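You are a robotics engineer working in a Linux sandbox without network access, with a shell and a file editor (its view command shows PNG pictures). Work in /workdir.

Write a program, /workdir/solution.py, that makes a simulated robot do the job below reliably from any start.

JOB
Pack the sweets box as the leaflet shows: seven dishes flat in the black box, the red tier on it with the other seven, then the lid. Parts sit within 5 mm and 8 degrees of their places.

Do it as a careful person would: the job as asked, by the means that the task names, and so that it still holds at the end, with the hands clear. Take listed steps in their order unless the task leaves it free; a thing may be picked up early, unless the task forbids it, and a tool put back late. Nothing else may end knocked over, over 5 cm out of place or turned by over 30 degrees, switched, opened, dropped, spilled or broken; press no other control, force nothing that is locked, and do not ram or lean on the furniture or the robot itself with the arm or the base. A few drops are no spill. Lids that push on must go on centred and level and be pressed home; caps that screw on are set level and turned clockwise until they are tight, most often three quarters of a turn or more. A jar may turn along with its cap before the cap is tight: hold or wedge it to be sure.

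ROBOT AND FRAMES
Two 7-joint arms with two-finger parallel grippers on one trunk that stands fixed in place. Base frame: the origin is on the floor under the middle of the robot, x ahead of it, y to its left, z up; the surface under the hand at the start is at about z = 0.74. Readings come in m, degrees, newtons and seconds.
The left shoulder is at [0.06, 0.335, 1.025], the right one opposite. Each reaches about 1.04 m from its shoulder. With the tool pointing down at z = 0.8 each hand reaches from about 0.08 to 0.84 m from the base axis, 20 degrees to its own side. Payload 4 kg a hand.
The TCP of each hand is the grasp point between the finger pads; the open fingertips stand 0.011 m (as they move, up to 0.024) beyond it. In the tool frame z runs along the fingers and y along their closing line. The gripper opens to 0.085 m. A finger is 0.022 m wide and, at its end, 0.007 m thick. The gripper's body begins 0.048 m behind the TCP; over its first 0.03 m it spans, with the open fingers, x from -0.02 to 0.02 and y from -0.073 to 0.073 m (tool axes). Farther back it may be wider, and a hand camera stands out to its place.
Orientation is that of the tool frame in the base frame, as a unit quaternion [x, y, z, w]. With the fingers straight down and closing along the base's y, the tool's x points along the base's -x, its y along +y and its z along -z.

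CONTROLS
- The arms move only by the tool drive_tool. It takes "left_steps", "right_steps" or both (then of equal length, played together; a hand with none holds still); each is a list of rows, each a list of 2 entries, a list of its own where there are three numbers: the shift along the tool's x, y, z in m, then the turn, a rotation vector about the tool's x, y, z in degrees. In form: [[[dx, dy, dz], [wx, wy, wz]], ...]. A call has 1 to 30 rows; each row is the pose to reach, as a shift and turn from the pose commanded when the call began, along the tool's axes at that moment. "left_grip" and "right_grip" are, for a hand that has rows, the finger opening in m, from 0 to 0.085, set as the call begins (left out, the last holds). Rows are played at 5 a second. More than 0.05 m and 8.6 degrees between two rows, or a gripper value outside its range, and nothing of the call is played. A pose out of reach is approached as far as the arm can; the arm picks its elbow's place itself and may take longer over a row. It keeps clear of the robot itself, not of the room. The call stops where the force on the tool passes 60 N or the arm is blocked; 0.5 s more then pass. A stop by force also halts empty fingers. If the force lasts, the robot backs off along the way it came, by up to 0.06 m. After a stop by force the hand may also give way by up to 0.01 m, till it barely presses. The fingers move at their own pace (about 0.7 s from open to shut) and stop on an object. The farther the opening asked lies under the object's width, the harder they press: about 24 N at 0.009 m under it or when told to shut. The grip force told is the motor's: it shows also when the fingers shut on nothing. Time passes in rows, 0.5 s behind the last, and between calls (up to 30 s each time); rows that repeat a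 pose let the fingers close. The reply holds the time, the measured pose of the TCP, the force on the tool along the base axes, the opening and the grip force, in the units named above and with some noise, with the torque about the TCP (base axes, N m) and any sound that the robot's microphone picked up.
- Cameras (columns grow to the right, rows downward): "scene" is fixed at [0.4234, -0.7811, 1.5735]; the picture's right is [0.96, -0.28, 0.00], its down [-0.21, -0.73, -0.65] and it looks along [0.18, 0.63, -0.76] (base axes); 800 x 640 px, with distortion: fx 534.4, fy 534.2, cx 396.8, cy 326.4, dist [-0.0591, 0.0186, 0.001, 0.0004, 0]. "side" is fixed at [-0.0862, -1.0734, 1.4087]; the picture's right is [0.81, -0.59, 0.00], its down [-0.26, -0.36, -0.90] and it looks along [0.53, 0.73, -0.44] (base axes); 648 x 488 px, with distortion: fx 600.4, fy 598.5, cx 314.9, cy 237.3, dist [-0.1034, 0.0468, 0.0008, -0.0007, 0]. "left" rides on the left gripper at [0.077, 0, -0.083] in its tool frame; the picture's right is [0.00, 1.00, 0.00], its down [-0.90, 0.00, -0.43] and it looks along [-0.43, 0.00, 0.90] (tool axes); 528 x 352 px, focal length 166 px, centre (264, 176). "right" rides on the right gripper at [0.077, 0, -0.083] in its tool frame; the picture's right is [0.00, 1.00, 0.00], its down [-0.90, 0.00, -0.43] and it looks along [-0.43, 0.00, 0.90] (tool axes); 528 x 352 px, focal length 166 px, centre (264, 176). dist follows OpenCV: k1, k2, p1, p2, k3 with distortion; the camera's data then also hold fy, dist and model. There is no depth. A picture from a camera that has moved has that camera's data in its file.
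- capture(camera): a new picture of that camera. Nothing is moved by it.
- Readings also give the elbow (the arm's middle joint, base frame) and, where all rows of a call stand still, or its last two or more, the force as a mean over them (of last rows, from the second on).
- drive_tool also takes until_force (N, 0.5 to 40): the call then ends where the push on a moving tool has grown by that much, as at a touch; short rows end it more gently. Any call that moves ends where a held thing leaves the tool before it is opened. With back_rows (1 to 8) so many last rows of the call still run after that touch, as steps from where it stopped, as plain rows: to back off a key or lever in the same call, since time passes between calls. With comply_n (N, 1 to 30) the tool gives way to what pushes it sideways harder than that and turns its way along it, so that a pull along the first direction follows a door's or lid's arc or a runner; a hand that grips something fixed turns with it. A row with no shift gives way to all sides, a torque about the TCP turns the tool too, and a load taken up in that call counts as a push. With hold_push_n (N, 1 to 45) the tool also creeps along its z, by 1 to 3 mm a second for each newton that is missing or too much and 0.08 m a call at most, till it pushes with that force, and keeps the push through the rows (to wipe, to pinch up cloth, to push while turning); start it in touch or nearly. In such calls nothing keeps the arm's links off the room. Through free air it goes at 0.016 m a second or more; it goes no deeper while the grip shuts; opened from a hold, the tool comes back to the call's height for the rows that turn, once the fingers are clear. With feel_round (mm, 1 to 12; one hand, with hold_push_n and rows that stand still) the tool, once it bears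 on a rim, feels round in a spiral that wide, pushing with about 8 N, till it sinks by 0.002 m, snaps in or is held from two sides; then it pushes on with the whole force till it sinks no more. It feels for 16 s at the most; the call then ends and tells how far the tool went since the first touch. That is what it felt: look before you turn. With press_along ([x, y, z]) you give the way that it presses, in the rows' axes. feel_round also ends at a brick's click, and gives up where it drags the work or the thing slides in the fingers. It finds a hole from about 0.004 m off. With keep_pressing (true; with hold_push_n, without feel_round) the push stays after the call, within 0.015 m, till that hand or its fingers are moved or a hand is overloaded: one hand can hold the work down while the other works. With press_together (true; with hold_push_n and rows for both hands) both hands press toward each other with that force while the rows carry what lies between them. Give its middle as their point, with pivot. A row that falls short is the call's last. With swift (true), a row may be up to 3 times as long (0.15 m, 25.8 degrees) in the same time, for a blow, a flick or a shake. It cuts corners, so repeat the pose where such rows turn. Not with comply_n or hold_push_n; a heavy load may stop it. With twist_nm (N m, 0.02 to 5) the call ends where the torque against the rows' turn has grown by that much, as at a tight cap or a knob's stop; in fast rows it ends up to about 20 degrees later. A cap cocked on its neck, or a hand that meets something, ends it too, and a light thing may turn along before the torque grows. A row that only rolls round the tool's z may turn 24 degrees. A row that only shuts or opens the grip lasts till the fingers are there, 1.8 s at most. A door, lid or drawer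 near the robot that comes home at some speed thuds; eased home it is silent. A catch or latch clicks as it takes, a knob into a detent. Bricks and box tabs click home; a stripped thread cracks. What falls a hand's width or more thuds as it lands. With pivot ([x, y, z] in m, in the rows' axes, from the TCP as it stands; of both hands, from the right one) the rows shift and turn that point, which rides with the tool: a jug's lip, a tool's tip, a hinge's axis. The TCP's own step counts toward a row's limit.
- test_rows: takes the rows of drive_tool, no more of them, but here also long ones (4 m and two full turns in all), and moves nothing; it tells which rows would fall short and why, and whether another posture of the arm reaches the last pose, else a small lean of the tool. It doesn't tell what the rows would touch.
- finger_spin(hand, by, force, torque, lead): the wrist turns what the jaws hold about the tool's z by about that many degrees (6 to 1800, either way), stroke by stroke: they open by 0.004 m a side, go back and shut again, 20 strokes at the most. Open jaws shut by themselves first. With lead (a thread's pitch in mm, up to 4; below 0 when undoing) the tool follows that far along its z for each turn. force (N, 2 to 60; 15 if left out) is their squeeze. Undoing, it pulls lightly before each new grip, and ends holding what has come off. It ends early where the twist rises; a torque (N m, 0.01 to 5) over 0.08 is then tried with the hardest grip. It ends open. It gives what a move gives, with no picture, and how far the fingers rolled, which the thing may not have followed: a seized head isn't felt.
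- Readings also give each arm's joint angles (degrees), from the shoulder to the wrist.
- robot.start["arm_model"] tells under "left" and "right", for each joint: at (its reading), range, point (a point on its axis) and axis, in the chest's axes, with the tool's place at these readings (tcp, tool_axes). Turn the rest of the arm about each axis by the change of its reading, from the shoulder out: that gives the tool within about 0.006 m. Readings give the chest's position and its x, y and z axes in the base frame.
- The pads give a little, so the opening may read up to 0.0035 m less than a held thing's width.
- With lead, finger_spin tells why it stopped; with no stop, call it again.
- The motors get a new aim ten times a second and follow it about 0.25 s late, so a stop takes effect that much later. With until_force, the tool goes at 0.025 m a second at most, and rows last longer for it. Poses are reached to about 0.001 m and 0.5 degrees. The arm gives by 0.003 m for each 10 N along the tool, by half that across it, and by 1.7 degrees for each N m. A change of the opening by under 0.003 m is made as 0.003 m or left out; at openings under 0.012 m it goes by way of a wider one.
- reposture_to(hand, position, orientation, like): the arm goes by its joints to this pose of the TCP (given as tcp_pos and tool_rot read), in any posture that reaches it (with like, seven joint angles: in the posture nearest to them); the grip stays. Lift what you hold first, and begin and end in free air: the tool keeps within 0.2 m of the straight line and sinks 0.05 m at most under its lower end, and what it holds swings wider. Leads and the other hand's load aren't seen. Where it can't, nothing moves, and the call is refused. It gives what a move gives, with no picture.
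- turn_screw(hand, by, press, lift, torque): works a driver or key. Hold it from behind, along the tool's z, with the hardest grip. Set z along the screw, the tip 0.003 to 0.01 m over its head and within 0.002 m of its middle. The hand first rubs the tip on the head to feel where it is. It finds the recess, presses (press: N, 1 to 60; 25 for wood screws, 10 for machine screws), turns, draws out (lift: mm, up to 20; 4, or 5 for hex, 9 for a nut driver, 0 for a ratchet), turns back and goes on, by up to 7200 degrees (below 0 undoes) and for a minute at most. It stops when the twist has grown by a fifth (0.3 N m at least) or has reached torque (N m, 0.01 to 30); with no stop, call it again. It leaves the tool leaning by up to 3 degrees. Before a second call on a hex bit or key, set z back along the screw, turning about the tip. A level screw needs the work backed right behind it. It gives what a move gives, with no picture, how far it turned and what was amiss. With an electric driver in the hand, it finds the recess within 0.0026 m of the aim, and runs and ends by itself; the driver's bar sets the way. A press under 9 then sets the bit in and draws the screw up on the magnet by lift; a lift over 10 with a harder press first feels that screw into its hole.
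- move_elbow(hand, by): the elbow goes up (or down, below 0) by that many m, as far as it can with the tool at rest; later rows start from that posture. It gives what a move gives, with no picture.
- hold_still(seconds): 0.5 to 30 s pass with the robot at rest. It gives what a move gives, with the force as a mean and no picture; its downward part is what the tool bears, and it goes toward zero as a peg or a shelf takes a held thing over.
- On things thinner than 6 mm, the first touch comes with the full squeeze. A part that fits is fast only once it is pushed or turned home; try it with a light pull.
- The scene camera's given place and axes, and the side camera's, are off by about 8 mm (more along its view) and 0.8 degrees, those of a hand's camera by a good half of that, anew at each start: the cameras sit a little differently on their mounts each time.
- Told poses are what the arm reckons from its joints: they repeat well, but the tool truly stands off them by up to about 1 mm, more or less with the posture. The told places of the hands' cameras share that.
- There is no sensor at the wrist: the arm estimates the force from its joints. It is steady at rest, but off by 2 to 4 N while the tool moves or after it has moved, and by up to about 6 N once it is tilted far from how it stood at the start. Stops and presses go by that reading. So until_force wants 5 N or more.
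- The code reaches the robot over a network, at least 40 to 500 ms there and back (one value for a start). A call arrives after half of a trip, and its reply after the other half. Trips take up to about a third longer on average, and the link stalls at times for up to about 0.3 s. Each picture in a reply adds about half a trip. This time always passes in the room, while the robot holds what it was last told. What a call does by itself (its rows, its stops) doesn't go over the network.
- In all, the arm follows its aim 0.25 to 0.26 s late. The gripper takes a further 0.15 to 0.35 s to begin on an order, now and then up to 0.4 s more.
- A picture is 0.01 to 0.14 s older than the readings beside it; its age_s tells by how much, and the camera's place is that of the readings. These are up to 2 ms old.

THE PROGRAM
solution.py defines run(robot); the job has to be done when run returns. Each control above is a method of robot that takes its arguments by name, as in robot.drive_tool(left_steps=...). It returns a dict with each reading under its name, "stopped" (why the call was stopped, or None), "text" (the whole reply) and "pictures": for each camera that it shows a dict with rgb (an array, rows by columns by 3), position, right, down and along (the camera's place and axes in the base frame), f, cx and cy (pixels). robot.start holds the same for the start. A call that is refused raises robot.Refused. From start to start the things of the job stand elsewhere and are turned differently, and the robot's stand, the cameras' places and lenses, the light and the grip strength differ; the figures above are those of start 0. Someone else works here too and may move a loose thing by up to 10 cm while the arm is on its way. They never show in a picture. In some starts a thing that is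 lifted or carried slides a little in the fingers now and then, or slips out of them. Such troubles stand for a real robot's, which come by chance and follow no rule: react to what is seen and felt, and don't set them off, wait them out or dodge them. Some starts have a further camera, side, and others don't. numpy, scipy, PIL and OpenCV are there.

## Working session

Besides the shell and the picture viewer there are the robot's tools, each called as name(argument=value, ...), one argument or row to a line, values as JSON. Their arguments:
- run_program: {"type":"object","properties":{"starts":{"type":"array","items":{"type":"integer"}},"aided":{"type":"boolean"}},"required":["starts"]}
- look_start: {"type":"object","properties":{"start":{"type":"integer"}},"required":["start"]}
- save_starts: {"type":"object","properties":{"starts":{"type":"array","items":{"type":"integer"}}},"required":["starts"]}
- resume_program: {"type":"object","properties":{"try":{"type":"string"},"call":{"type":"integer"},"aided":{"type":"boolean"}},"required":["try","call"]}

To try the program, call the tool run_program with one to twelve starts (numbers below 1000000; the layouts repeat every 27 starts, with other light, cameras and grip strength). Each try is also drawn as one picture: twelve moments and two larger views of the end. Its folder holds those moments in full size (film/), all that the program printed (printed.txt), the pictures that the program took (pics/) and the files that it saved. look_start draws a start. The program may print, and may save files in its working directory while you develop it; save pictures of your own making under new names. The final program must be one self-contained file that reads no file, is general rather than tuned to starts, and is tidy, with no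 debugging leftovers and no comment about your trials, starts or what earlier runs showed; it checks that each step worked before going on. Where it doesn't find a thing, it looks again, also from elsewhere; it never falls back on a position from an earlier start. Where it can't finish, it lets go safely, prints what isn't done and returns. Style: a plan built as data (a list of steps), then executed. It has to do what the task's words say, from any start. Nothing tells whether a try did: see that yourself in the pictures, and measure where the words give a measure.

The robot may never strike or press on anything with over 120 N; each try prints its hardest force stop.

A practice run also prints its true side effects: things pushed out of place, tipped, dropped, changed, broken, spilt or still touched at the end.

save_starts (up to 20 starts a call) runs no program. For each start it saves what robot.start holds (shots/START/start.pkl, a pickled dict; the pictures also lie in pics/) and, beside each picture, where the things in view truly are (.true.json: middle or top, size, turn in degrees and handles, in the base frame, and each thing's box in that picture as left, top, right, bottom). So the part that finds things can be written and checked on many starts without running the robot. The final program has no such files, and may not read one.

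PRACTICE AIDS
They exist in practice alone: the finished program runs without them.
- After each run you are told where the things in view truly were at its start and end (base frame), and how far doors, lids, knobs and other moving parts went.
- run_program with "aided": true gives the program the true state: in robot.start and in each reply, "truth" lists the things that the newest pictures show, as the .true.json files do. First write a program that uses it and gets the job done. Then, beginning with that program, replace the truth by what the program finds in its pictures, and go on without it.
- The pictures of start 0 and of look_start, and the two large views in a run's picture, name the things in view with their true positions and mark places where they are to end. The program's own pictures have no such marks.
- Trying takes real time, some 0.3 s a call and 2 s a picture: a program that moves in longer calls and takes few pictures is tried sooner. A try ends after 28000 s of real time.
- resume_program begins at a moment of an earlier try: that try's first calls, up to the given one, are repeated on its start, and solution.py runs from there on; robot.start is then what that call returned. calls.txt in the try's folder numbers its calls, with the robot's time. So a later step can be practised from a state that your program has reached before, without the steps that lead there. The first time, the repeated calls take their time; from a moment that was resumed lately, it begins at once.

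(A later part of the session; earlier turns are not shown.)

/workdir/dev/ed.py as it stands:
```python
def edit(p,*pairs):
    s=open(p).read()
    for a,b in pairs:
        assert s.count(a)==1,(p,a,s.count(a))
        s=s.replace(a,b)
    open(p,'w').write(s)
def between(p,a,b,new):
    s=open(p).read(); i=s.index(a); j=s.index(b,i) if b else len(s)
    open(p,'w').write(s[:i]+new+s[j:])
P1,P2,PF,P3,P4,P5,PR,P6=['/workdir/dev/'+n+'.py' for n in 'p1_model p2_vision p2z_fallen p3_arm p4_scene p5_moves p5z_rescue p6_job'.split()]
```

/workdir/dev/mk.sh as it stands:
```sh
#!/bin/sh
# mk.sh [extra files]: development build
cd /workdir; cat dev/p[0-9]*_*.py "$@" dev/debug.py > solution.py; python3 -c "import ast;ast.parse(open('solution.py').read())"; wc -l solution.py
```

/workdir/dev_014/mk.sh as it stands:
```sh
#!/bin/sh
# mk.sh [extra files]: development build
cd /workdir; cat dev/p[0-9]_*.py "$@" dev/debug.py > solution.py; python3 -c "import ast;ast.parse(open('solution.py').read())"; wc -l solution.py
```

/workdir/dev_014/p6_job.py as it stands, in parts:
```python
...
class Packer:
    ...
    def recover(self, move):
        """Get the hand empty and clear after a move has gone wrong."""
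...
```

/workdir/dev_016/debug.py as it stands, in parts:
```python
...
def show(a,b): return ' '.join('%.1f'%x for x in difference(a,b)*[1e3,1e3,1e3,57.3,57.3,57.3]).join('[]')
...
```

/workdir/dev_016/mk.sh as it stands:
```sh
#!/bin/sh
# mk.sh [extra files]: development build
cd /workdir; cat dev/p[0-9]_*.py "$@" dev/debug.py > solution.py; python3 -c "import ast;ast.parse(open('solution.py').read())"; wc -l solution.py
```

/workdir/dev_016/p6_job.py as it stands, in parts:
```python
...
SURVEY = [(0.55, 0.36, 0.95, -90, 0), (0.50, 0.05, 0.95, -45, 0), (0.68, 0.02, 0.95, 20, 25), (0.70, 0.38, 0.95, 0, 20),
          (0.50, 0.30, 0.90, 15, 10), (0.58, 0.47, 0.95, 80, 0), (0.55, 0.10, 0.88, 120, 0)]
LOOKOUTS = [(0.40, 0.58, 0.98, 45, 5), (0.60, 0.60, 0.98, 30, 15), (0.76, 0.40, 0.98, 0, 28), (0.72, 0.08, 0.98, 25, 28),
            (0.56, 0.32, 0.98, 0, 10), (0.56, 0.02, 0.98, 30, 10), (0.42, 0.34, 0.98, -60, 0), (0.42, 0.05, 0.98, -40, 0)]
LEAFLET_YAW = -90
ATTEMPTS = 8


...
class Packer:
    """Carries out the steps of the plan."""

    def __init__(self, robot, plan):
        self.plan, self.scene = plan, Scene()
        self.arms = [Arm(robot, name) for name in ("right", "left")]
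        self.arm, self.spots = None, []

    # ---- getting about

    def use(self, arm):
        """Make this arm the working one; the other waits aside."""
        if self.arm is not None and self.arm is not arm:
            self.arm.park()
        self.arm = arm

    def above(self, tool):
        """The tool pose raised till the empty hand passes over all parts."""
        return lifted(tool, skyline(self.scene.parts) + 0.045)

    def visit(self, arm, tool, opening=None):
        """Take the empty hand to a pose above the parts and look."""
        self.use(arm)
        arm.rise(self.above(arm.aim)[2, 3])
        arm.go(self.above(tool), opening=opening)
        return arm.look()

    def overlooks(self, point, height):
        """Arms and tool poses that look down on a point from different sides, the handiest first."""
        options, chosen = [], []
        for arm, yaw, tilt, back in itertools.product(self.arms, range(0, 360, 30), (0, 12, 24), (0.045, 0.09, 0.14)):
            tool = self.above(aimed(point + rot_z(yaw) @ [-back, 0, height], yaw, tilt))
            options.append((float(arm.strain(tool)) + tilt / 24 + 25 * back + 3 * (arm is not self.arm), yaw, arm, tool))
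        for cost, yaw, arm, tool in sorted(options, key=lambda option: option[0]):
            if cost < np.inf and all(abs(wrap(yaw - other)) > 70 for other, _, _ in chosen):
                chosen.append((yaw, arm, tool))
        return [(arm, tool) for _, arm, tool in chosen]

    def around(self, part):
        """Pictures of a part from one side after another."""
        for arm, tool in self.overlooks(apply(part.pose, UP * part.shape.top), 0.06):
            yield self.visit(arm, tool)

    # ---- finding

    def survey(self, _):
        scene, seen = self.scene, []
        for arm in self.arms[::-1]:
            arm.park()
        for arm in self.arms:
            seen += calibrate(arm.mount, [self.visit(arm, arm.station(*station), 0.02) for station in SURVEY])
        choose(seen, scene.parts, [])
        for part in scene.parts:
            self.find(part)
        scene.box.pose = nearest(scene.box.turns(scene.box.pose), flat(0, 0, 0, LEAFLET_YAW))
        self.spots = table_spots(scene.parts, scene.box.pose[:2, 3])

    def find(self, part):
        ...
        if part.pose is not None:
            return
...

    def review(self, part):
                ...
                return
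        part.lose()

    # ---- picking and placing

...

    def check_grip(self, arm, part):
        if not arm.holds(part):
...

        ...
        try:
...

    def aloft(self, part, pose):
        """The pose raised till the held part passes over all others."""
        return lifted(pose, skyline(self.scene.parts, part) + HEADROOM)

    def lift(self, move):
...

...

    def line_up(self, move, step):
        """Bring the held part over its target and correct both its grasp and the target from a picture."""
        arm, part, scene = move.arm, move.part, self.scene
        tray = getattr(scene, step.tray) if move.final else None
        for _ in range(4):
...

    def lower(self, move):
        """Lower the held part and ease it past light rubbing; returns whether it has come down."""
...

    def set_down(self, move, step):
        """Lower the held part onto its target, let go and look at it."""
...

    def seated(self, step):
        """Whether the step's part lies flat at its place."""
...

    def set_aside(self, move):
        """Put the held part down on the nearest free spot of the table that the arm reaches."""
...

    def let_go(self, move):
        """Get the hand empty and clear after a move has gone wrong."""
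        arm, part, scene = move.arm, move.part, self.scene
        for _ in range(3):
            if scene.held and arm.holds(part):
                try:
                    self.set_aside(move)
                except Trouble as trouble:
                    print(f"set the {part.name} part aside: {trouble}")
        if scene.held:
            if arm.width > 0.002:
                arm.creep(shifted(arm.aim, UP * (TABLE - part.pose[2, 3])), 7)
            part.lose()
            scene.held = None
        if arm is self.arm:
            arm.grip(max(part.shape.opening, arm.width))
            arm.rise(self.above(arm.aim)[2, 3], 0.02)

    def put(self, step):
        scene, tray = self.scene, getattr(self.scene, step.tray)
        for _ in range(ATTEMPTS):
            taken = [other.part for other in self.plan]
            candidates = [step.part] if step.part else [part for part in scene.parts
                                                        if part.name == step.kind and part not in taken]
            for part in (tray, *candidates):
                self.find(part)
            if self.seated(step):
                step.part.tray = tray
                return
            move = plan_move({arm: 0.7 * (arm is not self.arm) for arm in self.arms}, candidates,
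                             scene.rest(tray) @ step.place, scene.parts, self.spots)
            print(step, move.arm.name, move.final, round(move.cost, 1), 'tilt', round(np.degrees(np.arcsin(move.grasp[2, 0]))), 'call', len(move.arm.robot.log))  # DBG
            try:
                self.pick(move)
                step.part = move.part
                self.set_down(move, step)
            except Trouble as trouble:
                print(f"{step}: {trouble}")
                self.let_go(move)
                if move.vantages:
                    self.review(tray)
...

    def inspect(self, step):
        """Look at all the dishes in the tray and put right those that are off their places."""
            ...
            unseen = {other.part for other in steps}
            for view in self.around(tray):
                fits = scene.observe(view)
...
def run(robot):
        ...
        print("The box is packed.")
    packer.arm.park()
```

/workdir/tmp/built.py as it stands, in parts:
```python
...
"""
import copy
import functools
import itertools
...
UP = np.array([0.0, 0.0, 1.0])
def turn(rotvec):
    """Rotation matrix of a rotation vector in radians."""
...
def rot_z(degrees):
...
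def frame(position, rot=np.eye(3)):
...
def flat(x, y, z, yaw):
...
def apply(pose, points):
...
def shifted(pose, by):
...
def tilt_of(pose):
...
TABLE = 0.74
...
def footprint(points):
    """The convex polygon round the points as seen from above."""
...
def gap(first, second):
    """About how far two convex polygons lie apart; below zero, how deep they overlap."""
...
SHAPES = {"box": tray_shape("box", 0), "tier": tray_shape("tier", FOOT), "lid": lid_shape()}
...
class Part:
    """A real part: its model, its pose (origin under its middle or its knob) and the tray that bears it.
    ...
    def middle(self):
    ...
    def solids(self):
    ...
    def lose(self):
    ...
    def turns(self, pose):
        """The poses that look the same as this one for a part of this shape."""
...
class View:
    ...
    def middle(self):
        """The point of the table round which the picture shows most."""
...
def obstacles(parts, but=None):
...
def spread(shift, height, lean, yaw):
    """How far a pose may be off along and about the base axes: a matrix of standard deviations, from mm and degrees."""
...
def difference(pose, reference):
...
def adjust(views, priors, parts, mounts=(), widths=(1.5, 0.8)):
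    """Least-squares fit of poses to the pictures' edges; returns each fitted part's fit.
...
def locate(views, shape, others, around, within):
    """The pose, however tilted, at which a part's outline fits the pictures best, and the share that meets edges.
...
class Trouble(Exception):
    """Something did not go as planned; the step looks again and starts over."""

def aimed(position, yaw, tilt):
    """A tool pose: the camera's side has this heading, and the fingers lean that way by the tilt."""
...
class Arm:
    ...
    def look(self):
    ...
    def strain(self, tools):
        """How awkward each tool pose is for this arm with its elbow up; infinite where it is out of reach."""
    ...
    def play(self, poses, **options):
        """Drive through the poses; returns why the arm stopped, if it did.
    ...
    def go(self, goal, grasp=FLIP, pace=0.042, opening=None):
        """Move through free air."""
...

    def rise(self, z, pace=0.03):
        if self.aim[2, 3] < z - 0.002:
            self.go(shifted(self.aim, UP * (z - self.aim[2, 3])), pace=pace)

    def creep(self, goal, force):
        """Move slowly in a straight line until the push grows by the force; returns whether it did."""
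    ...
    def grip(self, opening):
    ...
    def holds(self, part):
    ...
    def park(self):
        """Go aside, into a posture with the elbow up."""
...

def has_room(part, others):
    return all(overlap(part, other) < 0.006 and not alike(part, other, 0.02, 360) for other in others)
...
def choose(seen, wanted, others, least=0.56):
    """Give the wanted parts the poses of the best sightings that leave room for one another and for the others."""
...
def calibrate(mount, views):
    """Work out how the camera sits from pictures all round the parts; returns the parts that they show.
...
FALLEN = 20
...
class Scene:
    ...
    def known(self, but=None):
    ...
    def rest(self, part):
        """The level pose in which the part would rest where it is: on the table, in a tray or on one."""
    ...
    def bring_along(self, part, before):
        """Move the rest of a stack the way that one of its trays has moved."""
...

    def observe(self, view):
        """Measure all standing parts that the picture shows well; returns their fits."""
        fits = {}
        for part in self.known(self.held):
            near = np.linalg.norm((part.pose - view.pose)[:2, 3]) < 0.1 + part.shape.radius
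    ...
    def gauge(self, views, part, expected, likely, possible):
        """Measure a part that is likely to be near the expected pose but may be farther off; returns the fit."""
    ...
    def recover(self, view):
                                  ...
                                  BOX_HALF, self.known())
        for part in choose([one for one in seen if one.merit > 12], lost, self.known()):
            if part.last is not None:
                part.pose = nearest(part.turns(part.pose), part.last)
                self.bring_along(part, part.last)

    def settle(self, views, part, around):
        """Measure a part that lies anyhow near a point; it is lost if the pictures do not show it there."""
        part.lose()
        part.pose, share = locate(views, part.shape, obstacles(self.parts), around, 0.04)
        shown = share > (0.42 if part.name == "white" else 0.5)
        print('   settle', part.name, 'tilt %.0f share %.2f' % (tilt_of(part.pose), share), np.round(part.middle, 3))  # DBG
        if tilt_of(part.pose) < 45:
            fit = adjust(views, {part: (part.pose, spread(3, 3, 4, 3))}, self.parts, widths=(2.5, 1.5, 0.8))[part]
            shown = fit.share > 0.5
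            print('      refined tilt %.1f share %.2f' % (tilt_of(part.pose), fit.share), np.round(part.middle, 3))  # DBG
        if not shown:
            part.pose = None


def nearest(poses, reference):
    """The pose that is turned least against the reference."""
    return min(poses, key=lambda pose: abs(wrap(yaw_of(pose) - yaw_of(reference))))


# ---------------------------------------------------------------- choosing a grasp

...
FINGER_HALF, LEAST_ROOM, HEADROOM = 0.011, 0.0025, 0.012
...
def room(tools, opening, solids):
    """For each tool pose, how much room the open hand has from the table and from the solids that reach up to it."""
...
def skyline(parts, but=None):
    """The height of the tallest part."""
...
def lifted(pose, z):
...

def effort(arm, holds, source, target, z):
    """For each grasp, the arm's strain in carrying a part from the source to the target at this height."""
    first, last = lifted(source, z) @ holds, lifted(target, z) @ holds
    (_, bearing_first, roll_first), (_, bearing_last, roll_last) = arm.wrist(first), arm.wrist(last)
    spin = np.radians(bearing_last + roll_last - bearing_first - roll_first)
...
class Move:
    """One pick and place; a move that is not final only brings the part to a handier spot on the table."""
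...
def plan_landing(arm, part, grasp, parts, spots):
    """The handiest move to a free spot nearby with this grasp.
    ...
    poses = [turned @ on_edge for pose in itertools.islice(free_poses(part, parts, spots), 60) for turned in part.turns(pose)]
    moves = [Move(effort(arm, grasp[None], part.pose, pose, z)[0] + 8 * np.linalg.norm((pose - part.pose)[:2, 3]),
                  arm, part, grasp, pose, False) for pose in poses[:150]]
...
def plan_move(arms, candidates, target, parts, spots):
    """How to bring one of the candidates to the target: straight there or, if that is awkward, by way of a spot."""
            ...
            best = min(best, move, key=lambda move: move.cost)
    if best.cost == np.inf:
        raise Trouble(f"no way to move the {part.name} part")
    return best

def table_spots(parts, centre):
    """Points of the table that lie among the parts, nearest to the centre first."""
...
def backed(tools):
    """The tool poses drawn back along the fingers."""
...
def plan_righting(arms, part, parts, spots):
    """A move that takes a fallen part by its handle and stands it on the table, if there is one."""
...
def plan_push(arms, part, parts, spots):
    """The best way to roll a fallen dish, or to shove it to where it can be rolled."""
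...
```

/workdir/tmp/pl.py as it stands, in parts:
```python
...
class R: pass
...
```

```bash
cd /workdir && cp -r dev dev_017 && cat > tmp/e.py <<'EOF'
import sys; sys.path.insert(0,'dev')
from ed import *
edit(P5,('''def effort(arm, holds, source, target, z):
    """For each grasp, the arm's strain in carrying a part from the source to the target at this height."""
    first, last = lifted(source, z) @ holds, lifted(target, z) @ holds
''','''def aloft(shape, pose, z):
    """The pose raised till the part is above this height, with room to swing level."""
    return lifted(pose, z - 1.4 * (shape.solids[0].corners @ pose[2, :3]).min(initial=0))


def effort(arm, shape, holds, source, target, z):
    """For each grasp, the arm's strain in carrying a part from the source to the target at this height."""
    first, last = aloft(shape, source, z) @ holds, aloft(shape, target, z) @ holds
'''),
("effort(arm, holds, source, target, z)\n","effort(arm, part.shape, holds, source, target, z)\n"),
("Move(effort(arm, grasp[None], part.pose, pose, z)[0]","Move(effort(arm, part.shape, grasp[None], part.pose, pose, z)[0]"),
("(shape.solids[0].corners @ pose[2, :3]).min(initial=0)","(shape.outline @ pose[2, :2]).min()"))

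between(P6,"    # ---- getting about","    def check_grip",'''    # ---- getting about

    def fees(self):
        """What it costs to use each arm."""
        return {arm: 0.7 * (arm is not self.arm) for arm in self.arms}

    def above(self, tool):
        """The tool pose raised till the empty hand passes over all parts, also over one that has gone astray."""
        astray = any(part.pose is None and part.last is not None for part in self.scene.parts)
        return lifted(tool, skyline(self.scene.parts) + 0.045 + 0.05 * astray)

    def withdraw(self):
        self.arm.rise(self.above(self.arm.aim)[2, 3])

    def travel(self, arm, tool, opening=None):
        """Take an empty hand to a pose above the parts; the other arm waits aside."""
        if self.arm is not None and self.arm is not arm:
            self.arm.park()
        self.arm = arm
        self.withdraw()
        arm.go(self.above(tool), opening=opening)

    def looks(self, places, opening=None):
        """Pictures from those of the places, each an arm and a tool pose, that can be reached."""
        for arm, tool in places:
            try:
                self.travel(arm, tool, opening)
                yield arm.look()
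            except Trouble as trouble:
                print(f"look: {trouble}")

    def overlooks(self, point, height, count):
        """Places that look down on a point from different sides, the handiest first."""
        options, chosen = [], []
        for arm, yaw, tilt, back, aside in itertools.product(self.arms, range(0, 360, 30), (0, 12, 24, 36),
                                                             (0.045, 0.09, 0.14), (0, -0.06, 0.06)):
            tool = aimed(point + rot_z(yaw) @ [-back, aside, 0], yaw, tilt)
            options.append([tilt / 24 + 25 * back + 40 * abs(aside) + 3 * (arm is not self.arm), arm, tool])
        z = self.above(frame(point + height * UP))[2, 3]
        options = [(cost + arm.strain(lifted(tool, z)), arm, lifted(tool, z)) for cost, arm, tool in options]
        for cost, arm, tool in sorted(options, key=lambda option: option[0]):
            changes = (difference(tool, other) for _, other in chosen)
            if cost < np.inf and len(chosen) < count and all(abs(change[5]) > 1.2 or abs(change[:3] @ tool[:3, 1]) > 0.055
                                                             for change in changes):
                chosen.append((arm, tool))
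        return chosen

    def around(self, part, count):
        """Pictures of a part from one side after another."""
        return self.looks(self.overlooks(apply(part.pose, UP * part.shape.top), 0.06, count))

    # ---- finding

    def survey(self, _):
        scene, seen = self.scene, []
        for arm in self.arms[::-1]:
            arm.park()
        for arm in self.arms:
            seen += calibrate(arm.mount, list(self.looks([(arm, arm.station(*station)) for station in SURVEY], NARROW)))
        choose(seen, scene.parts, [])
        for part in scene.parts:
            self.find(part)
        scene.box.pose = nearest(scene.box.turns(scene.box.pose), flat(0, 0, 0, LEAFLET_YAW))
        self.spots = table_spots(scene.parts, scene.box.pose[:2, 3])

    def find(self, part):
        """Look from one place after another, first near where the part was, until its pose is known."""
        if part.pose is None and part.last is not None:
            point = np.r_[part.last[:2, 3], TABLE]
            self.seek(part, self.overlooks(point, 0.15, 3), point)
        for arm, station in itertools.product(sorted(self.arms, key=self.fees().get), LOOKOUTS):
            if part.pose is None:
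                self.seek(part, [(arm, arm.station(*station))])
        if part.pose is None:
            raise Trouble(f"the {part.name} part is nowhere to be seen")

    def seek(self, part, places, point=None):
        """Look for a lost part from these places: standing upright or else lying anyhow."""
        views = []
        for view in self.looks(places, NARROW):
            views.append(view)
            self.scene.recover(view)
            if part.pose is not None:
                print('   found', part.name, 'call', len(self.arm.robot.log), part.last is not None and show(part.pose, part.last))  # DBG
                return
        if views:
            point = views[0].middle if point is None else point
            pose, share = locate(views, part.shape, obstacles(self.scene.parts), np.r_[point[:2], TABLE + 0.025], 0.26)
            print('   locate', part.name, 'tilt %.0f share %.2f' % (tilt_of(pose), share), np.round(pose[:3, 3], 3), 'call', len(self.arm.robot.log))  # DBG
            if share > 0.36:
                self.examine(part, Part(part.shape, pose).middle)

    def examine(self, part, point):
        """Measure a part that lies anyhow near a point, from close by; if it is not there, it is lost."""
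        views = list(self.looks(self.overlooks(point, 0.08, 3), NARROW))
        part.lose()
        if views:
            self.scene.settle(views, part, point)
        for view in views:
            self.scene.observe(view)

    def review(self, part):
        """Measure a part anew, from other sides if need be."""
        for view in self.around(part, 2 if tilt_of(part.pose) < FALLEN else 0):
            fit = self.scene.observe(view).get(part)
            if fit and fit.sharp and fit.share > 0.55:
                return
        self.examine(part, part.middle)

    # ---- picking and placing

    def reach(self, *tools):
        """Feel the way to one tool pose after another."""
        for tool in tools:
            if self.arm.creep(tool, 7) and np.linalg.norm((self.arm.pose - tool)[:3, 3]) > 0.003:
                raise Trouble("the fingers met something on their way")

    def pick(self, move):
        """Look at the part once more, then take it from above."""
        arm, part, scene = move.arm, move.part, self.scene
        planned = part.pose
        self.travel(arm, part.pose @ move.grasp, part.shape.opening)
        if part not in scene.observe(arm.look()):
            self.review(part)
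            if part.pose is None:
                raise Trouble(f"the {part.name} part is no longer where it was")
        tool, change = part.pose @ move.grasp, difference(part.pose, planned)
        print('   pick off', show(part.pose, planned))  # DBG
        if (np.linalg.norm(change[:3]) > 0.012 or np.linalg.norm(change[3:]) > 0.1
                or room(tool[None], part.shape.opening, obstacles(scene.parts, part))[0] < 0.0015):
            raise Trouble(f"the {part.name} part has been moved")
        self.travel(arm, tool, part.shape.opening)
        self.reach(tool)
        self.take(move)

    def take(self, move):
        """Grip the part and lift it."""
        move.arm.grip(0)
        self.check_grip(move.arm, move.part)
        self.scene.held, move.part.tray = move.part, None
        self.lift(move)

''')
edit(P6,("LEAFLET_YAW = -90\nATTEMPTS = 8\n","LEAFLET_YAW, NARROW, ATTEMPTS = -90, 0.02, 16\n"),
("        return lifted(pose, skyline(self.scene.parts, part) + HEADROOM)","        return aloft(part.shape, pose, skyline(self.scene.parts, part) + HEADROOM)"))
edit(P3,("    def rise(self, z, pace=0.03):","    def rise(self, z):"),("UP * (z - self.aim[2, 3])), pace=pace)","UP * (z - self.aim[2, 3])), pace=0.025)"))
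edit(P4,("        part.lose()\n        part.pose, share = locate","        part.pose, share = locate"))
between(P6,"    def set_down(self","    def seated(self",'''    def release(self, move):
        move.arm.grip(move.part.shape.opening - 0.004)
        move.part.pose, self.scene.held = move.target, None
        self.withdraw()

    def fit_in(self, move, step):
        """Lower the held part into its place, let go and look at it."""
        part, scene = move.part, self.scene
        for _ in range(3):
            self.line_up(move, step)
            if self.lower(move):
                break
            self.lift(move)
        else:
            raise Trouble(f"the {part.name} part does not go down into its place")
        self.release(move)
        views = [move.arm.look()]
        scene.observe(views[0], but=part)
        views += self.around(part, 0 if part.shape.dish else 2)
        if not scene.gauge(views, part, move.target, spread(2, 0.6, 0.2, 2.5), spread(4, 5, 0.3 / part.shape.radius, 5)):
            raise Trouble(f"the {part.name} part cannot be seen where it was set down")
        print('   after', show(part.pose, move.target))  # DBG

    def land(self, move):
        """Stand the held part on its spot of the table and see where it comes to rest."""
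        self.line_up(move, None)
        move.arm.creep(shifted(move.target, -0.002 * UP) @ move.grasp, 7)
        self.release(move)
        move.part.pose = self.scene.rest(move.part)
        self.review(move.part)

''')
between(P6,"    def set_aside(self","    def inspect(self",'''    def let_go(self, move):
        """Get the hand empty and clear after a move has gone wrong, and see where the part is."""
        arm, part, scene = move.arm, move.part, self.scene
        for _ in range(3):
            aside = scene.held and arm.holds(part) and plan_landing(arm, part, move.grasp, scene.parts, self.spots)
            if aside:
                with attempt(f"set the {part.name} part aside"):
                    self.lift(aside)
                    self.land(aside)
                    return
        if scene.held:
            if arm.width > 0.002:
                arm.creep(shifted(arm.aim, UP * (TABLE - part.pose[2, 3])), 7)
            part.lose()
            scene.held = None
        if arm is self.arm:
            arm.grip(min(max(part.shape.opening, arm.width + 0.006), 0.085))
            self.withdraw()
        if part.pose is not None:
            self.review(part)

    @contextlib.contextmanager
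    def handling(self, move):
        """Whatever goes wrong within, the hand is empty afterwards."""
        try:
            yield
        except Trouble as trouble:
            print(f"move the {move.part.name} part: {trouble}")
            self.let_go(move)

    def clear(self, part):
        """Stand a part that has fallen or is in the way on a free spot, or roll it toward upright."""
        scene = self.scene
        move = plan_righting(self.fees(), part, scene.parts, self.spots)
        if move:
            print('clear', part.name, move.arm.name, 'tilt %.0f rel %.0f' % (tilt_of(part.pose), np.degrees(np.arcsin(move.grasp[2, 0]))), 'call', len(move.arm.robot.log))  # DBG
            tool = part.pose @ move.grasp
            with self.handling(move):
                self.travel(move.arm, backed(tool), part.shape.opening)
                self.reach(backed(tool), tool)
                self.take(move)
                self.land(move)
            return
        push = plan_push(self.fees(), part, scene.parts, self.spots)
        print('push', part.name, push.arm.name, 'shove' if push.opening > 0.02 else 'roll', 'tilt %.0f cost %.1f' % (tilt_of(part.pose), push.cost), np.round(1000 * (push.tools[-1] - push.tools[0])[:3, 3]), 'call', len(push.arm.robot.log))  # DBG
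        self.travel(push.arm, push.tools[0], push.opening)
        with attempt(f"roll the {part.name} dish over"):
            self.reach(push.tools[0])
            push.arm.play(push.tools[1:], until_force=9)
        self.withdraw()
        part.lose()

    def hindrance(self, step, target):
        """A part that lies fallen or in the way of the step's target, if there is one."""
        placed = [other.part for other in self.plan if other.action == "put" and self.seated(other)]
        ghost = Part(SHAPES[step.kind], target)
        return next((part for part in sorted(self.scene.known(), key=lambda part: -part.middle[2])
                     if tilt_of(part.pose) >= FALLEN
                     or part.shape.dish and part not in (step.part, *placed) and in_the_way(part, ghost)), None)

    def advance(self, step):
        """Do the next thing that brings the step's part nearer to its place."""
        scene, tray = self.scene, getattr(self.scene, step.tray)
        target = scene.rest(tray) @ step.place
        hindrance = self.hindrance(step, target)
        if hindrance:
            self.clear(hindrance)
            return
        taken = [other.part for other in self.plan]
        candidates = [step.part] if step.part else [part for part in scene.parts if part.name == step.kind and part not in taken]
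        move = plan_move(self.fees(), candidates, target, scene.parts, self.spots)
        if move.cost == np.inf:
            self.clear(move.part)
            return
        print(step, move.arm.name, move.final, round(move.cost, 1), 'tilt', round(np.degrees(np.arcsin(move.grasp[2, 0]))), 'call', len(move.arm.robot.log))  # DBG
        with self.handling(move):
            self.pick(move)
            step.part = move.part
            if move.final:
                self.fit_in(move, step)
            else:
                self.land(move)
        if move.vantages and not self.seated(step):
            self.review(tray)

    def put(self, step):
        for _ in range(ATTEMPTS):
            for part in self.scene.parts:
                self.find(part)
            if self.seated(step):
                step.part.tray = getattr(self.scene, step.tray)
                return
            with attempt(step):
                self.advance(step)
        raise Trouble("all attempts failed")

''')
edit(P6,("for view in self.around(tray):","for view in self.around(tray, 4):"),
('''            try:
                self.travel(arm, tool, opening)
                yield arm.look()
            except Trouble as trouble:
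                print(f"look: {trouble}")
''','''            with attempt("look"):
                self.travel(arm, tool, opening)
                yield arm.look()
'''),
("    packer.arm.park()\n",'''    with attempt("take the hand away"):
        (packer.arm or packer.arms[0]).park()
'''),
("tray = getattr(scene, step.tray) if move.final else None","tray = step and getattr(scene, step.tray)"))
edit(P3,('''def aimed(''','''@contextlib.contextmanager
def attempt(what):
    """Report a trouble that comes up within, and go on."""
    try:
        yield
    except Trouble as trouble:
        print(f"{what}: {trouble}")


def aimed('''))
edit(P1,("import copy\n","import contextlib\nimport copy\n"))
edit(P5,('''    if best.cost == np.inf:
        raise Trouble(f"no way to move the {part.name} part")
''',''))
edit(P4,("    def observe(self, view):","    def observe(self, view, but=None):"),("for part in self.known(self.held):","for part in self.known(self.held or but):"),
('''def has_room(''','''def in_the_way(part, other):
    """Whether a part keeps the other from coming straight down to its pose."""
    corners = part.corners()
    return corners[:, 2].max() > other.pose[2, 3] + 0.002 and gap(footprint(corners), footprint(other.corners())) < -0.002


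def has_room('''))
EOF
python3 tmp/e.py && sh dev/mk.sh && sed -n '/def overlooks/,/def around/p' dev/p6_job.py
```

```text
2028 solution.py
    def overlooks(self, point, height, count):
        """Places that look down on a point from different sides, the handiest first."""
        options, chosen = [], []
        for arm, yaw, tilt, back, aside in itertools.product(self.arms, range(0, 360, 30), (0, 12, 24, 36),
                                                             (0.045, 0.09, 0.14), (0, -0.06, 0.06)):
            tool = aimed(point + rot_z(yaw) @ [-back, aside, 0], yaw, tilt)
            options.append([tilt / 24 + 25 * back + 40 * abs(aside) + 3 * (arm is not self.arm), arm, tool])
        z = self.above(frame(point + height * UP))[2, 3]
        options = [(cost + arm.strain(lifted(tool, z)), arm, lifted(tool, z)) for cost, arm, tool in options]
        for cost, arm, tool in sorted(options, key=lambda option: option[0]):
            changes = (difference(tool, other) for _, other in chosen)
            if cost < np.inf and len(chosen) < count and all(abs(change[5]) > 1.2 or abs(change[:3] @ tool[:3, 1]) > 0.055
                                                             for change in changes):
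                chosen.append((arm, tool))
        return chosen

    def around(self, part, count):
```

```bash
cd /workdir && cat > tmp/e.py <<'EOF'
import sys; sys.path.insert(0,'dev')
from ed import *
between(P6,"    def overlooks(self","    def around(self",'''    def overlooks(self, point, height, count):
        """Places that look down on a point from different sides, the handiest first."""
        tools = frame(self.above(frame(point + height * UP))[:3, 3]) @ OVERLOOKS
        costs = np.array([OVERLOOK_COSTS + arm.strain(tools) + 4 * fee for arm, fee in self.fees().items()])
        chosen = []
        while len(chosen) < count and costs.min() < np.inf:
            arm, best = np.unravel_index(costs.argmin(), costs.shape)
            chosen.append((self.arms[arm], tools[best]))
            across = tools[best, :3, 1]
            costs[:, (tools[:, :3, 1] @ across > 0.3) & (np.abs((tools - tools[best])[:, :3, 3] @ across) < 0.055)] = np.inf
            costs[:, tools[:, :3, 1] @ across > 0.3] += 2
        return chosen

''')
edit(P6,("LEAFLET_YAW, NARROW, ATTEMPTS = -90, 0.02, 16\n",'''OVERLOOKS, OVERLOOK_COSTS = map(np.array, zip(*(
    (aimed(rot_z(yaw) @ [-back, aside, 0], yaw, tilt), tilt / 24 + 25 * back + 20 * abs(aside))
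    for yaw in range(0, 360, 30) for tilt in (0, 12, 24, 36) for back in (0.045, 0.09, 0.14) for aside in (0, -0.06, 0.06))))
LEAFLET_YAW, NARROW, ATTEMPTS = -90, 0.02, 16
'''),
('''        if views:
            point = views''','''        if views and part.last is not None and part is not self.scene.box:
            point = views'''),
('''                return
        self.examine(part, part.middle)
''','''                return
        if part.shape.dish:
            self.examine(part, part.middle)
        else:
            part.lose()
'''))
between(P4,"        for part in choose([one for one in seen if one.merit > 12]","def nearest(",'''        for part in choose([one for one in seen if one.merit > 12], lost, self.known()):
            self.take_back(part)

    def take_back(self, part):
        """Count a part that has been found again as turned least against how it stood before."""
        if part.last is not None:
            part.pose = nearest(part.turns(part.pose), part.last)
            self.bring_along(part, part.last)

    def settle(self, views, part, around):
        """Measure a lost part that lies anyhow near a point, if the pictures show it there."""
        part.pose, share = locate(views, part.shape, obstacles(self.parts), around, 0.04)
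        shown = part.shape.dish and share > (0.42 if part.name == "white" else 0.5)
        print('   settle', part.name, 'tilt %.0f share %.2f' % (tilt_of(part.pose), share), np.round(part.middle, 3))  # DBG
        if tilt_of(part.pose) < 45:
            fit = adjust(views, {part: (part.pose, spread(3, 3, 4, 3))}, self.parts, widths=(2.5, 1.5, 0.8))[part]
            shown = fit.share > 0.5
            print('      refined tilt %.1f share %.2f' % (tilt_of(part.pose), fit.share), np.round(part.middle, 3))  # DBG
        if shown:
            self.take_back(part)
        else:
            part.pose = None


''')
EOF
python3 tmp/e.py
cat > dev/x_slip.py <<'EOF'


# ---- development only: let things slip out of the fingers
P_SLIP, KINDS, MAX_TILT, MAX_SLIPS = 0.3, (0.0148,), 55, 5
class Slippy:
    def __init__(s, robot):
        s.r=robot; s.rng=np.random.default_rng(int(robot.start['pictures']['left']['rgb'].sum())); s.left=None; s.n=0
    def __getattr__(s, name): return getattr(s.r, name)
    def drive_tool(s, **kw):
        h='left' if 'left_steps' in kw else 'right'; rows=kw[h+'_steps']; g=kw.get(h+'_grip'); D=s.r.drive_tool; still=[[[0,0,0],[0,0,0]]]
        if g is not None:
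            r=D(**kw); s.left=None
            if g==0 and s.n<MAX_SLIPS and any(abs(r[h+'_width']-k)<0.003 for k in KINDS) and s.rng.random()<P_SLIP:
                s.left=int(s.rng.integers(6,26)); s.z=r[h+'_tcp_pos'][2]
            return r
        if s.left is None or 'until_force' in kw: return D(**kw)
        if s.left>=len(rows): s.left-=len(rows); return D(**kw)
        r=D(**{h+'_steps':rows[:s.left+1]}); s.left=None
        if r['stopped']: return r
        s.n+=1; w=r[h+'_width']; R=Rotation.from_quat(r[h+'_tool_rot']).as_matrix(); v=np.zeros(3); up=np.zeros(3)
        if r[h+'_tcp_pos'][2]>s.z+0.05 and 0.01<w<0.02:
            for _ in range(30):
                a=s.rng.uniform(0,6.28); t=np.radians(s.rng.uniform(0.45,1)*MAX_TILT)*np.array([np.cos(a),np.sin(a),0]); G=turn(t)@R
                if G[2,0]>-0.4 and G[2,2]<-0.62 and G[0,2]>-0.35: v=R.T@t; up=R.T@UP*0.025; break
        line=lambda p,v:[[(p*k/7).tolist(),np.degrees(v*k/7).tolist()] for k in range(1,8)]
        if v.any(): D(**{h+'_steps':line(up,v)})
        D(**{h+'_steps':still,h+'_grip':w+0.015}); r=D(**{h+'_steps':still,h+'_grip':0})
        if v.any(): r=D(**{h+'_steps':line(-turn(v).T@up,-v)})
        print('INJECTED slip, tilt %.0f'%np.degrees(np.linalg.norm(v)),'call',len(s.r.log))
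        return {**r,'stopped':'stopped (the thing left the tool)'}
_job=run
def run(robot): _job(Slippy(robot))
EOF
sh dev/mk.sh && export OMP_NUM_THREADS=1 && (python3 tmp/pl.py 0 > tmp/o1 & python3 tmp/pl.py 1 > tmp/o2; wait; cat tmp/o1 tmp/o2 | sort -n | cut -c1-250)
```

```text
2037 solution.py
0: red R0/1.2 red L0/1.4 gre L15/4.5 blu L0/0.3 *yel L8/8.0 yel R0/4.2 whi L8/1.0 yel L0/0.3 tie L15/1.4 pur R0/1.5 tea R0/0.4 pur R0/0.7 tea R8/0.4 pin R0/0.0 pin R0/0.3 lid R27/3.4 4
1: red L8/1.2 red L0/0.5 gre L15/4.4 blu L0/0.4 *yel L21/8.8 yel R0/4.0 whi L0/0.9 yel L8/0.7 tie L15/1.9 pur R8/1.0 tea R0/0.5 pur R15/1.2 tea R0/0.3 pin R8/0.8 *pin R21/5.9 pin L0/0.8 lid R21/3.0 5
2: red L0/1.4 red L0/0.9 gre L15/5.0 blu L0/0.4 yel L0/3.4 whi L0/0.1 yel L15/1.6 tie L0/1.4 pur L8/1.5 tea R8/2.0 pur R15/1.1 tea R8/0.8 pin R15/1.6 pin R0/0.3 lid R27/2.1 3
3: red L0/1.0 red L-10/1.5 gre L15/5.0 blu L0/0.8 yel L0/3.4 whi L0/0.1 yel L0/0.0 tie L0/0.1 pur R21/5.2 tea R8/2.7 pur R15/2.2 tea R15/0.9 pin L0/2.6 pin R8/0.9 lid R33/4.2 3
4: red L0/1.0 red L0/0.5 gre L15/4.5 blu L0/0.3 yel L0/3.3 whi L27/3.0 yel L0/0.9 tie L27/3.7 pur R8/1.1 tea R0/0.0 pur R0/0.7 tea R8/1.1 pin R0/2.1 pin R8/1.4 lid R15/1.1 2
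5: red R0/0.9 red L0/1.5 gre L15/4.4 blu L0/0.2 yel R0/4.2 whi L21/2.3 yel L15/1.4 tie L15/1.4 pur L15/0.7 tea R0/1.1 pur R0/0.9 tea R0/0.2 pin R0/0.2 pin R0/0.3 lid R15/1.6 4
6: red L0/1.3 red L0/0.6 gre L15/4.6 blu L-10/3.9 yel L0/3.8 whi L0/0.0 yel L0/0.7 tie L8/0.8 pur L8/1.0 tea R0/0.8 pur R8/1.1 tea R0/1.0 pin R8/0.6 pin R0/0.7 lid R21/2.4 3
7: red L8/1.8 red L0/0.5 gre L15/4.2 blu L0/0.3 *yel L21/9.1 yel R0/4.0 whi L15/1.7 yel L0/1.0 tie L27/2.9 pur L15/0.9 tea R0/1.1 pur R0/0.3 tea R0/1.2 pin R8/0.8 pin R8/1.4 lid R15/1.5 3
8: red L8/1.3 red L0/0.6 gre L15/4.4 blu L0/0.4 *yel L0/7.3 yel R0/4.0 whi L8/0.9 yel L15/1.9 tie L15/1.3 pur R8/1.4 tea R0/0.6 pur R0/0.5 tea R0/0.6 pin R0/2.2 pin R8/0.5 lid R21/2.1 4
9: red R0/1.0 red L0/2.2 gre L27/7.3 blu L0/0.4 yel R0/5.5 whi R15/1.1 yel L8/0.9 tie L21/1.3 pur R0/1.8 tea R0/0.4 pur R27/2.5 tea R8/0.4 pin R8/0.2 pin R0/0.4 lid R27/2.7 4
10: red R0/0.6 red L8/1.7 gre L-10/inf blu L0/0.1 *yel L27/10.8 yel R0/4.2 whi L15/1.4 yel L21/1.2 tie R0/1.6 pur R8/0.4 tea R0/0.7 pur R0/0.2 tea R0/0.6 pin R0/0.1 pin R0/0.8 lid R8/0.3 4
11: red L8/1.3 red L0/0.6 gre L15/4.4 blu L0/0.4 *yel L15/8.2 yel R0/4.1 whi L0/0.8 yel L0/0.7 tie L15/1.3 pur R8/2.0 tea R0/0.1 pur R15/1.4 tea R0/0.7 pin R8/0.4 pin R0/3.5 lid R27/3.5 3
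12: red R0/0.9 red L-10/4.7 gre L-10/inf blu L8/1.1 yel R0/4.7 whi L21/2.6 yel L15/2.4 tie R8/1.4 pur R0/0.5 tea R0/0.5 pur R8/1.8 tea R-10/1.6 pin R0/0.2 pin R0/0.1 lid R8/0.7 4
13: red L0/1.2 red L-10/1.6 *gre L8/8.5 gre L15/4.2 blu L0/0.5 yel L0/3.5 whi L0/0.0 yel L0/0.0 tie L0/0.1 pur L0/0.4 tea R8/1.1 pur R33/4.3 tea R15/3.4 pin R8/0.3 pin R0/0.4 lid R21/2.1 3
14: red L8/1.5 red L0/0.7 gre L15/4.7 blu L0/0.3 yel L0/4.8 whi L0/0.0 yel L0/0.9 tie L8/1.3 pur L8/0.3 tea R0/1.4 pur R15/1.6 *tea R21/6.1 tea L0/1.5 pin R8/1.6 pin R0/0.5 lid R27/2.4 5
15: red L8/1.2 red L0/0.5 gre L15/4.5 blu L0/0.3 *yel L0/8.1 yel R0/4.4 whi L8/0.9 yel L8/1.1 tie L21/1.7 pur R0/0.9 tea R0/0.9 pur R-10/1.7 tea R15/1.6 pin R8/0.2 pin R0/0.3 lid R21/1.8 3
16: red L0/1.0 red L0/0.5 *gre L8/9.2 gre L15/4.7 blu L0/0.3 yel L0/4.2 whi L0/0.1 yel L15/1.9 tie L27/4.4 pur L0/0.6 tea R8/1.1 pur R8/1.2 tea R0/0.8 pin R8/0.7 pin R0/0.4 lid R15/0.8 3
17: red R0/0.9 red L0/1.0 gre L15/4.5 blu L0/0.2 *yel L8/8.0 yel R0/4.2 whi L8/0.9 yel L0/0.1 tie L15/1.3 pur R0/1.1 tea R0/0.2 pur R0/0.7 tea R0/0.2 pin R0/0.1 pin R0/0.3 lid R15/1.5 4
18: red R0/1.0 red L8/3.7 gre L-10/inf blu L0/0.5 yel R0/4.1 whi R15/1.3 yel L27/4.3 tie R15/2.8 pur R0/0.3 tea R0/0.9 pur R0/1.1 tea R8/1.1 pin R0/0.6 pin R0/0.2 lid R15/0.7 3
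19: red L8/1.5 red L0/0.5 gre L15/4.7 blu L0/0.2 *yel L0/7.2 yel R0/3.9 whi L8/0.9 yel L8/0.6 tie L8/1.2 pur L15/1.7 tea R0/1.4 pur R-10/5.1 tea R15/1.2 pin R8/0.5 pin R0/0.1 lid R21/1.4 3
20: red L8/1.2 red L0/0.3 gre L15/4.1 blu L0/0.3 *yel L27/9.5 yel R0/4.2 whi L8/0.9 yel L8/0.6 tie L27/3.1 pur R8/1.5 tea R0/0.4 pur R0/0.9 tea R0/1.3 pin R8/0.7 pin R0/2.8 lid R21/2.3 4
21: red L8/1.0 red L0/0.4 gre L15/4.2 blu L0/0.3 yel L0/4.9 whi L0/0.0 yel L21/2.8 tie L27/4.0 pur L8/0.5 tea R8/1.2 pur R0/0.5 tea R0/0.4 pin R8/0.2 pin R0/0.6 lid R21/1.7 3
22: red L0/0.7 red L0/0.7 gre L15/4.7 blu L0/0.4 yel L0/5.0 whi L0/0.0 yel L15/1.9 tie L8/0.9 pur L8/0.9 tea R0/1.4 pur R15/1.1 tea R0/0.6 pin R0/0.1 pin R0/0.6 lid R15/1.2 3
23: red L8/1.3 red L0/0.8 gre L15/4.5 blu L0/0.3 yel L0/4.1 whi L15/0.9 yel L8/1.2 tie L8/1.3 pur L8/0.6 tea R0/1.1 pur R0/1.6 tea R0/0.2 pin R8/0.9 pin R0/0.1 lid R21/1.8 3
24: red L0/0.9 red L0/0.8 gre L15/4.5 blu L0/0.4 yel L0/3.7 whi L27/2.5 yel L0/0.2 tie L0/0.7 pur L0/1.2 tea R8/1.9 pur R0/0.7 tea R15/1.2 pin R-10/4.4 pin R0/0.0 lid R21/1.8 3
25: red L0/1.0 red L0/0.6 gre L15/4.4 blu L0/0.4 yel L0/3.9 whi L0/0.1 yel L8/1.1 tie L15/1.7 pur L8/0.5 tea R8/2.1 *pur R33/7.8 pur L0/1.3 tea R0/1.4 pin R15/0.9 pin R0/0.3 lid R33/5.4 6
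26: red L15/1.8 red L0/0.5 gre L15/4.7 blu L0/0.3 *yel L0/7.3 yel R0/3.9 whi L8/1.0 yel L21/4.5 tie L21/2.0 pur L15/1.3 tea R8/1.4 pur R8/0.6 tea R0/1.1 pin R8/0.8 pin R0/0.3 lid R27/2.8 4
```

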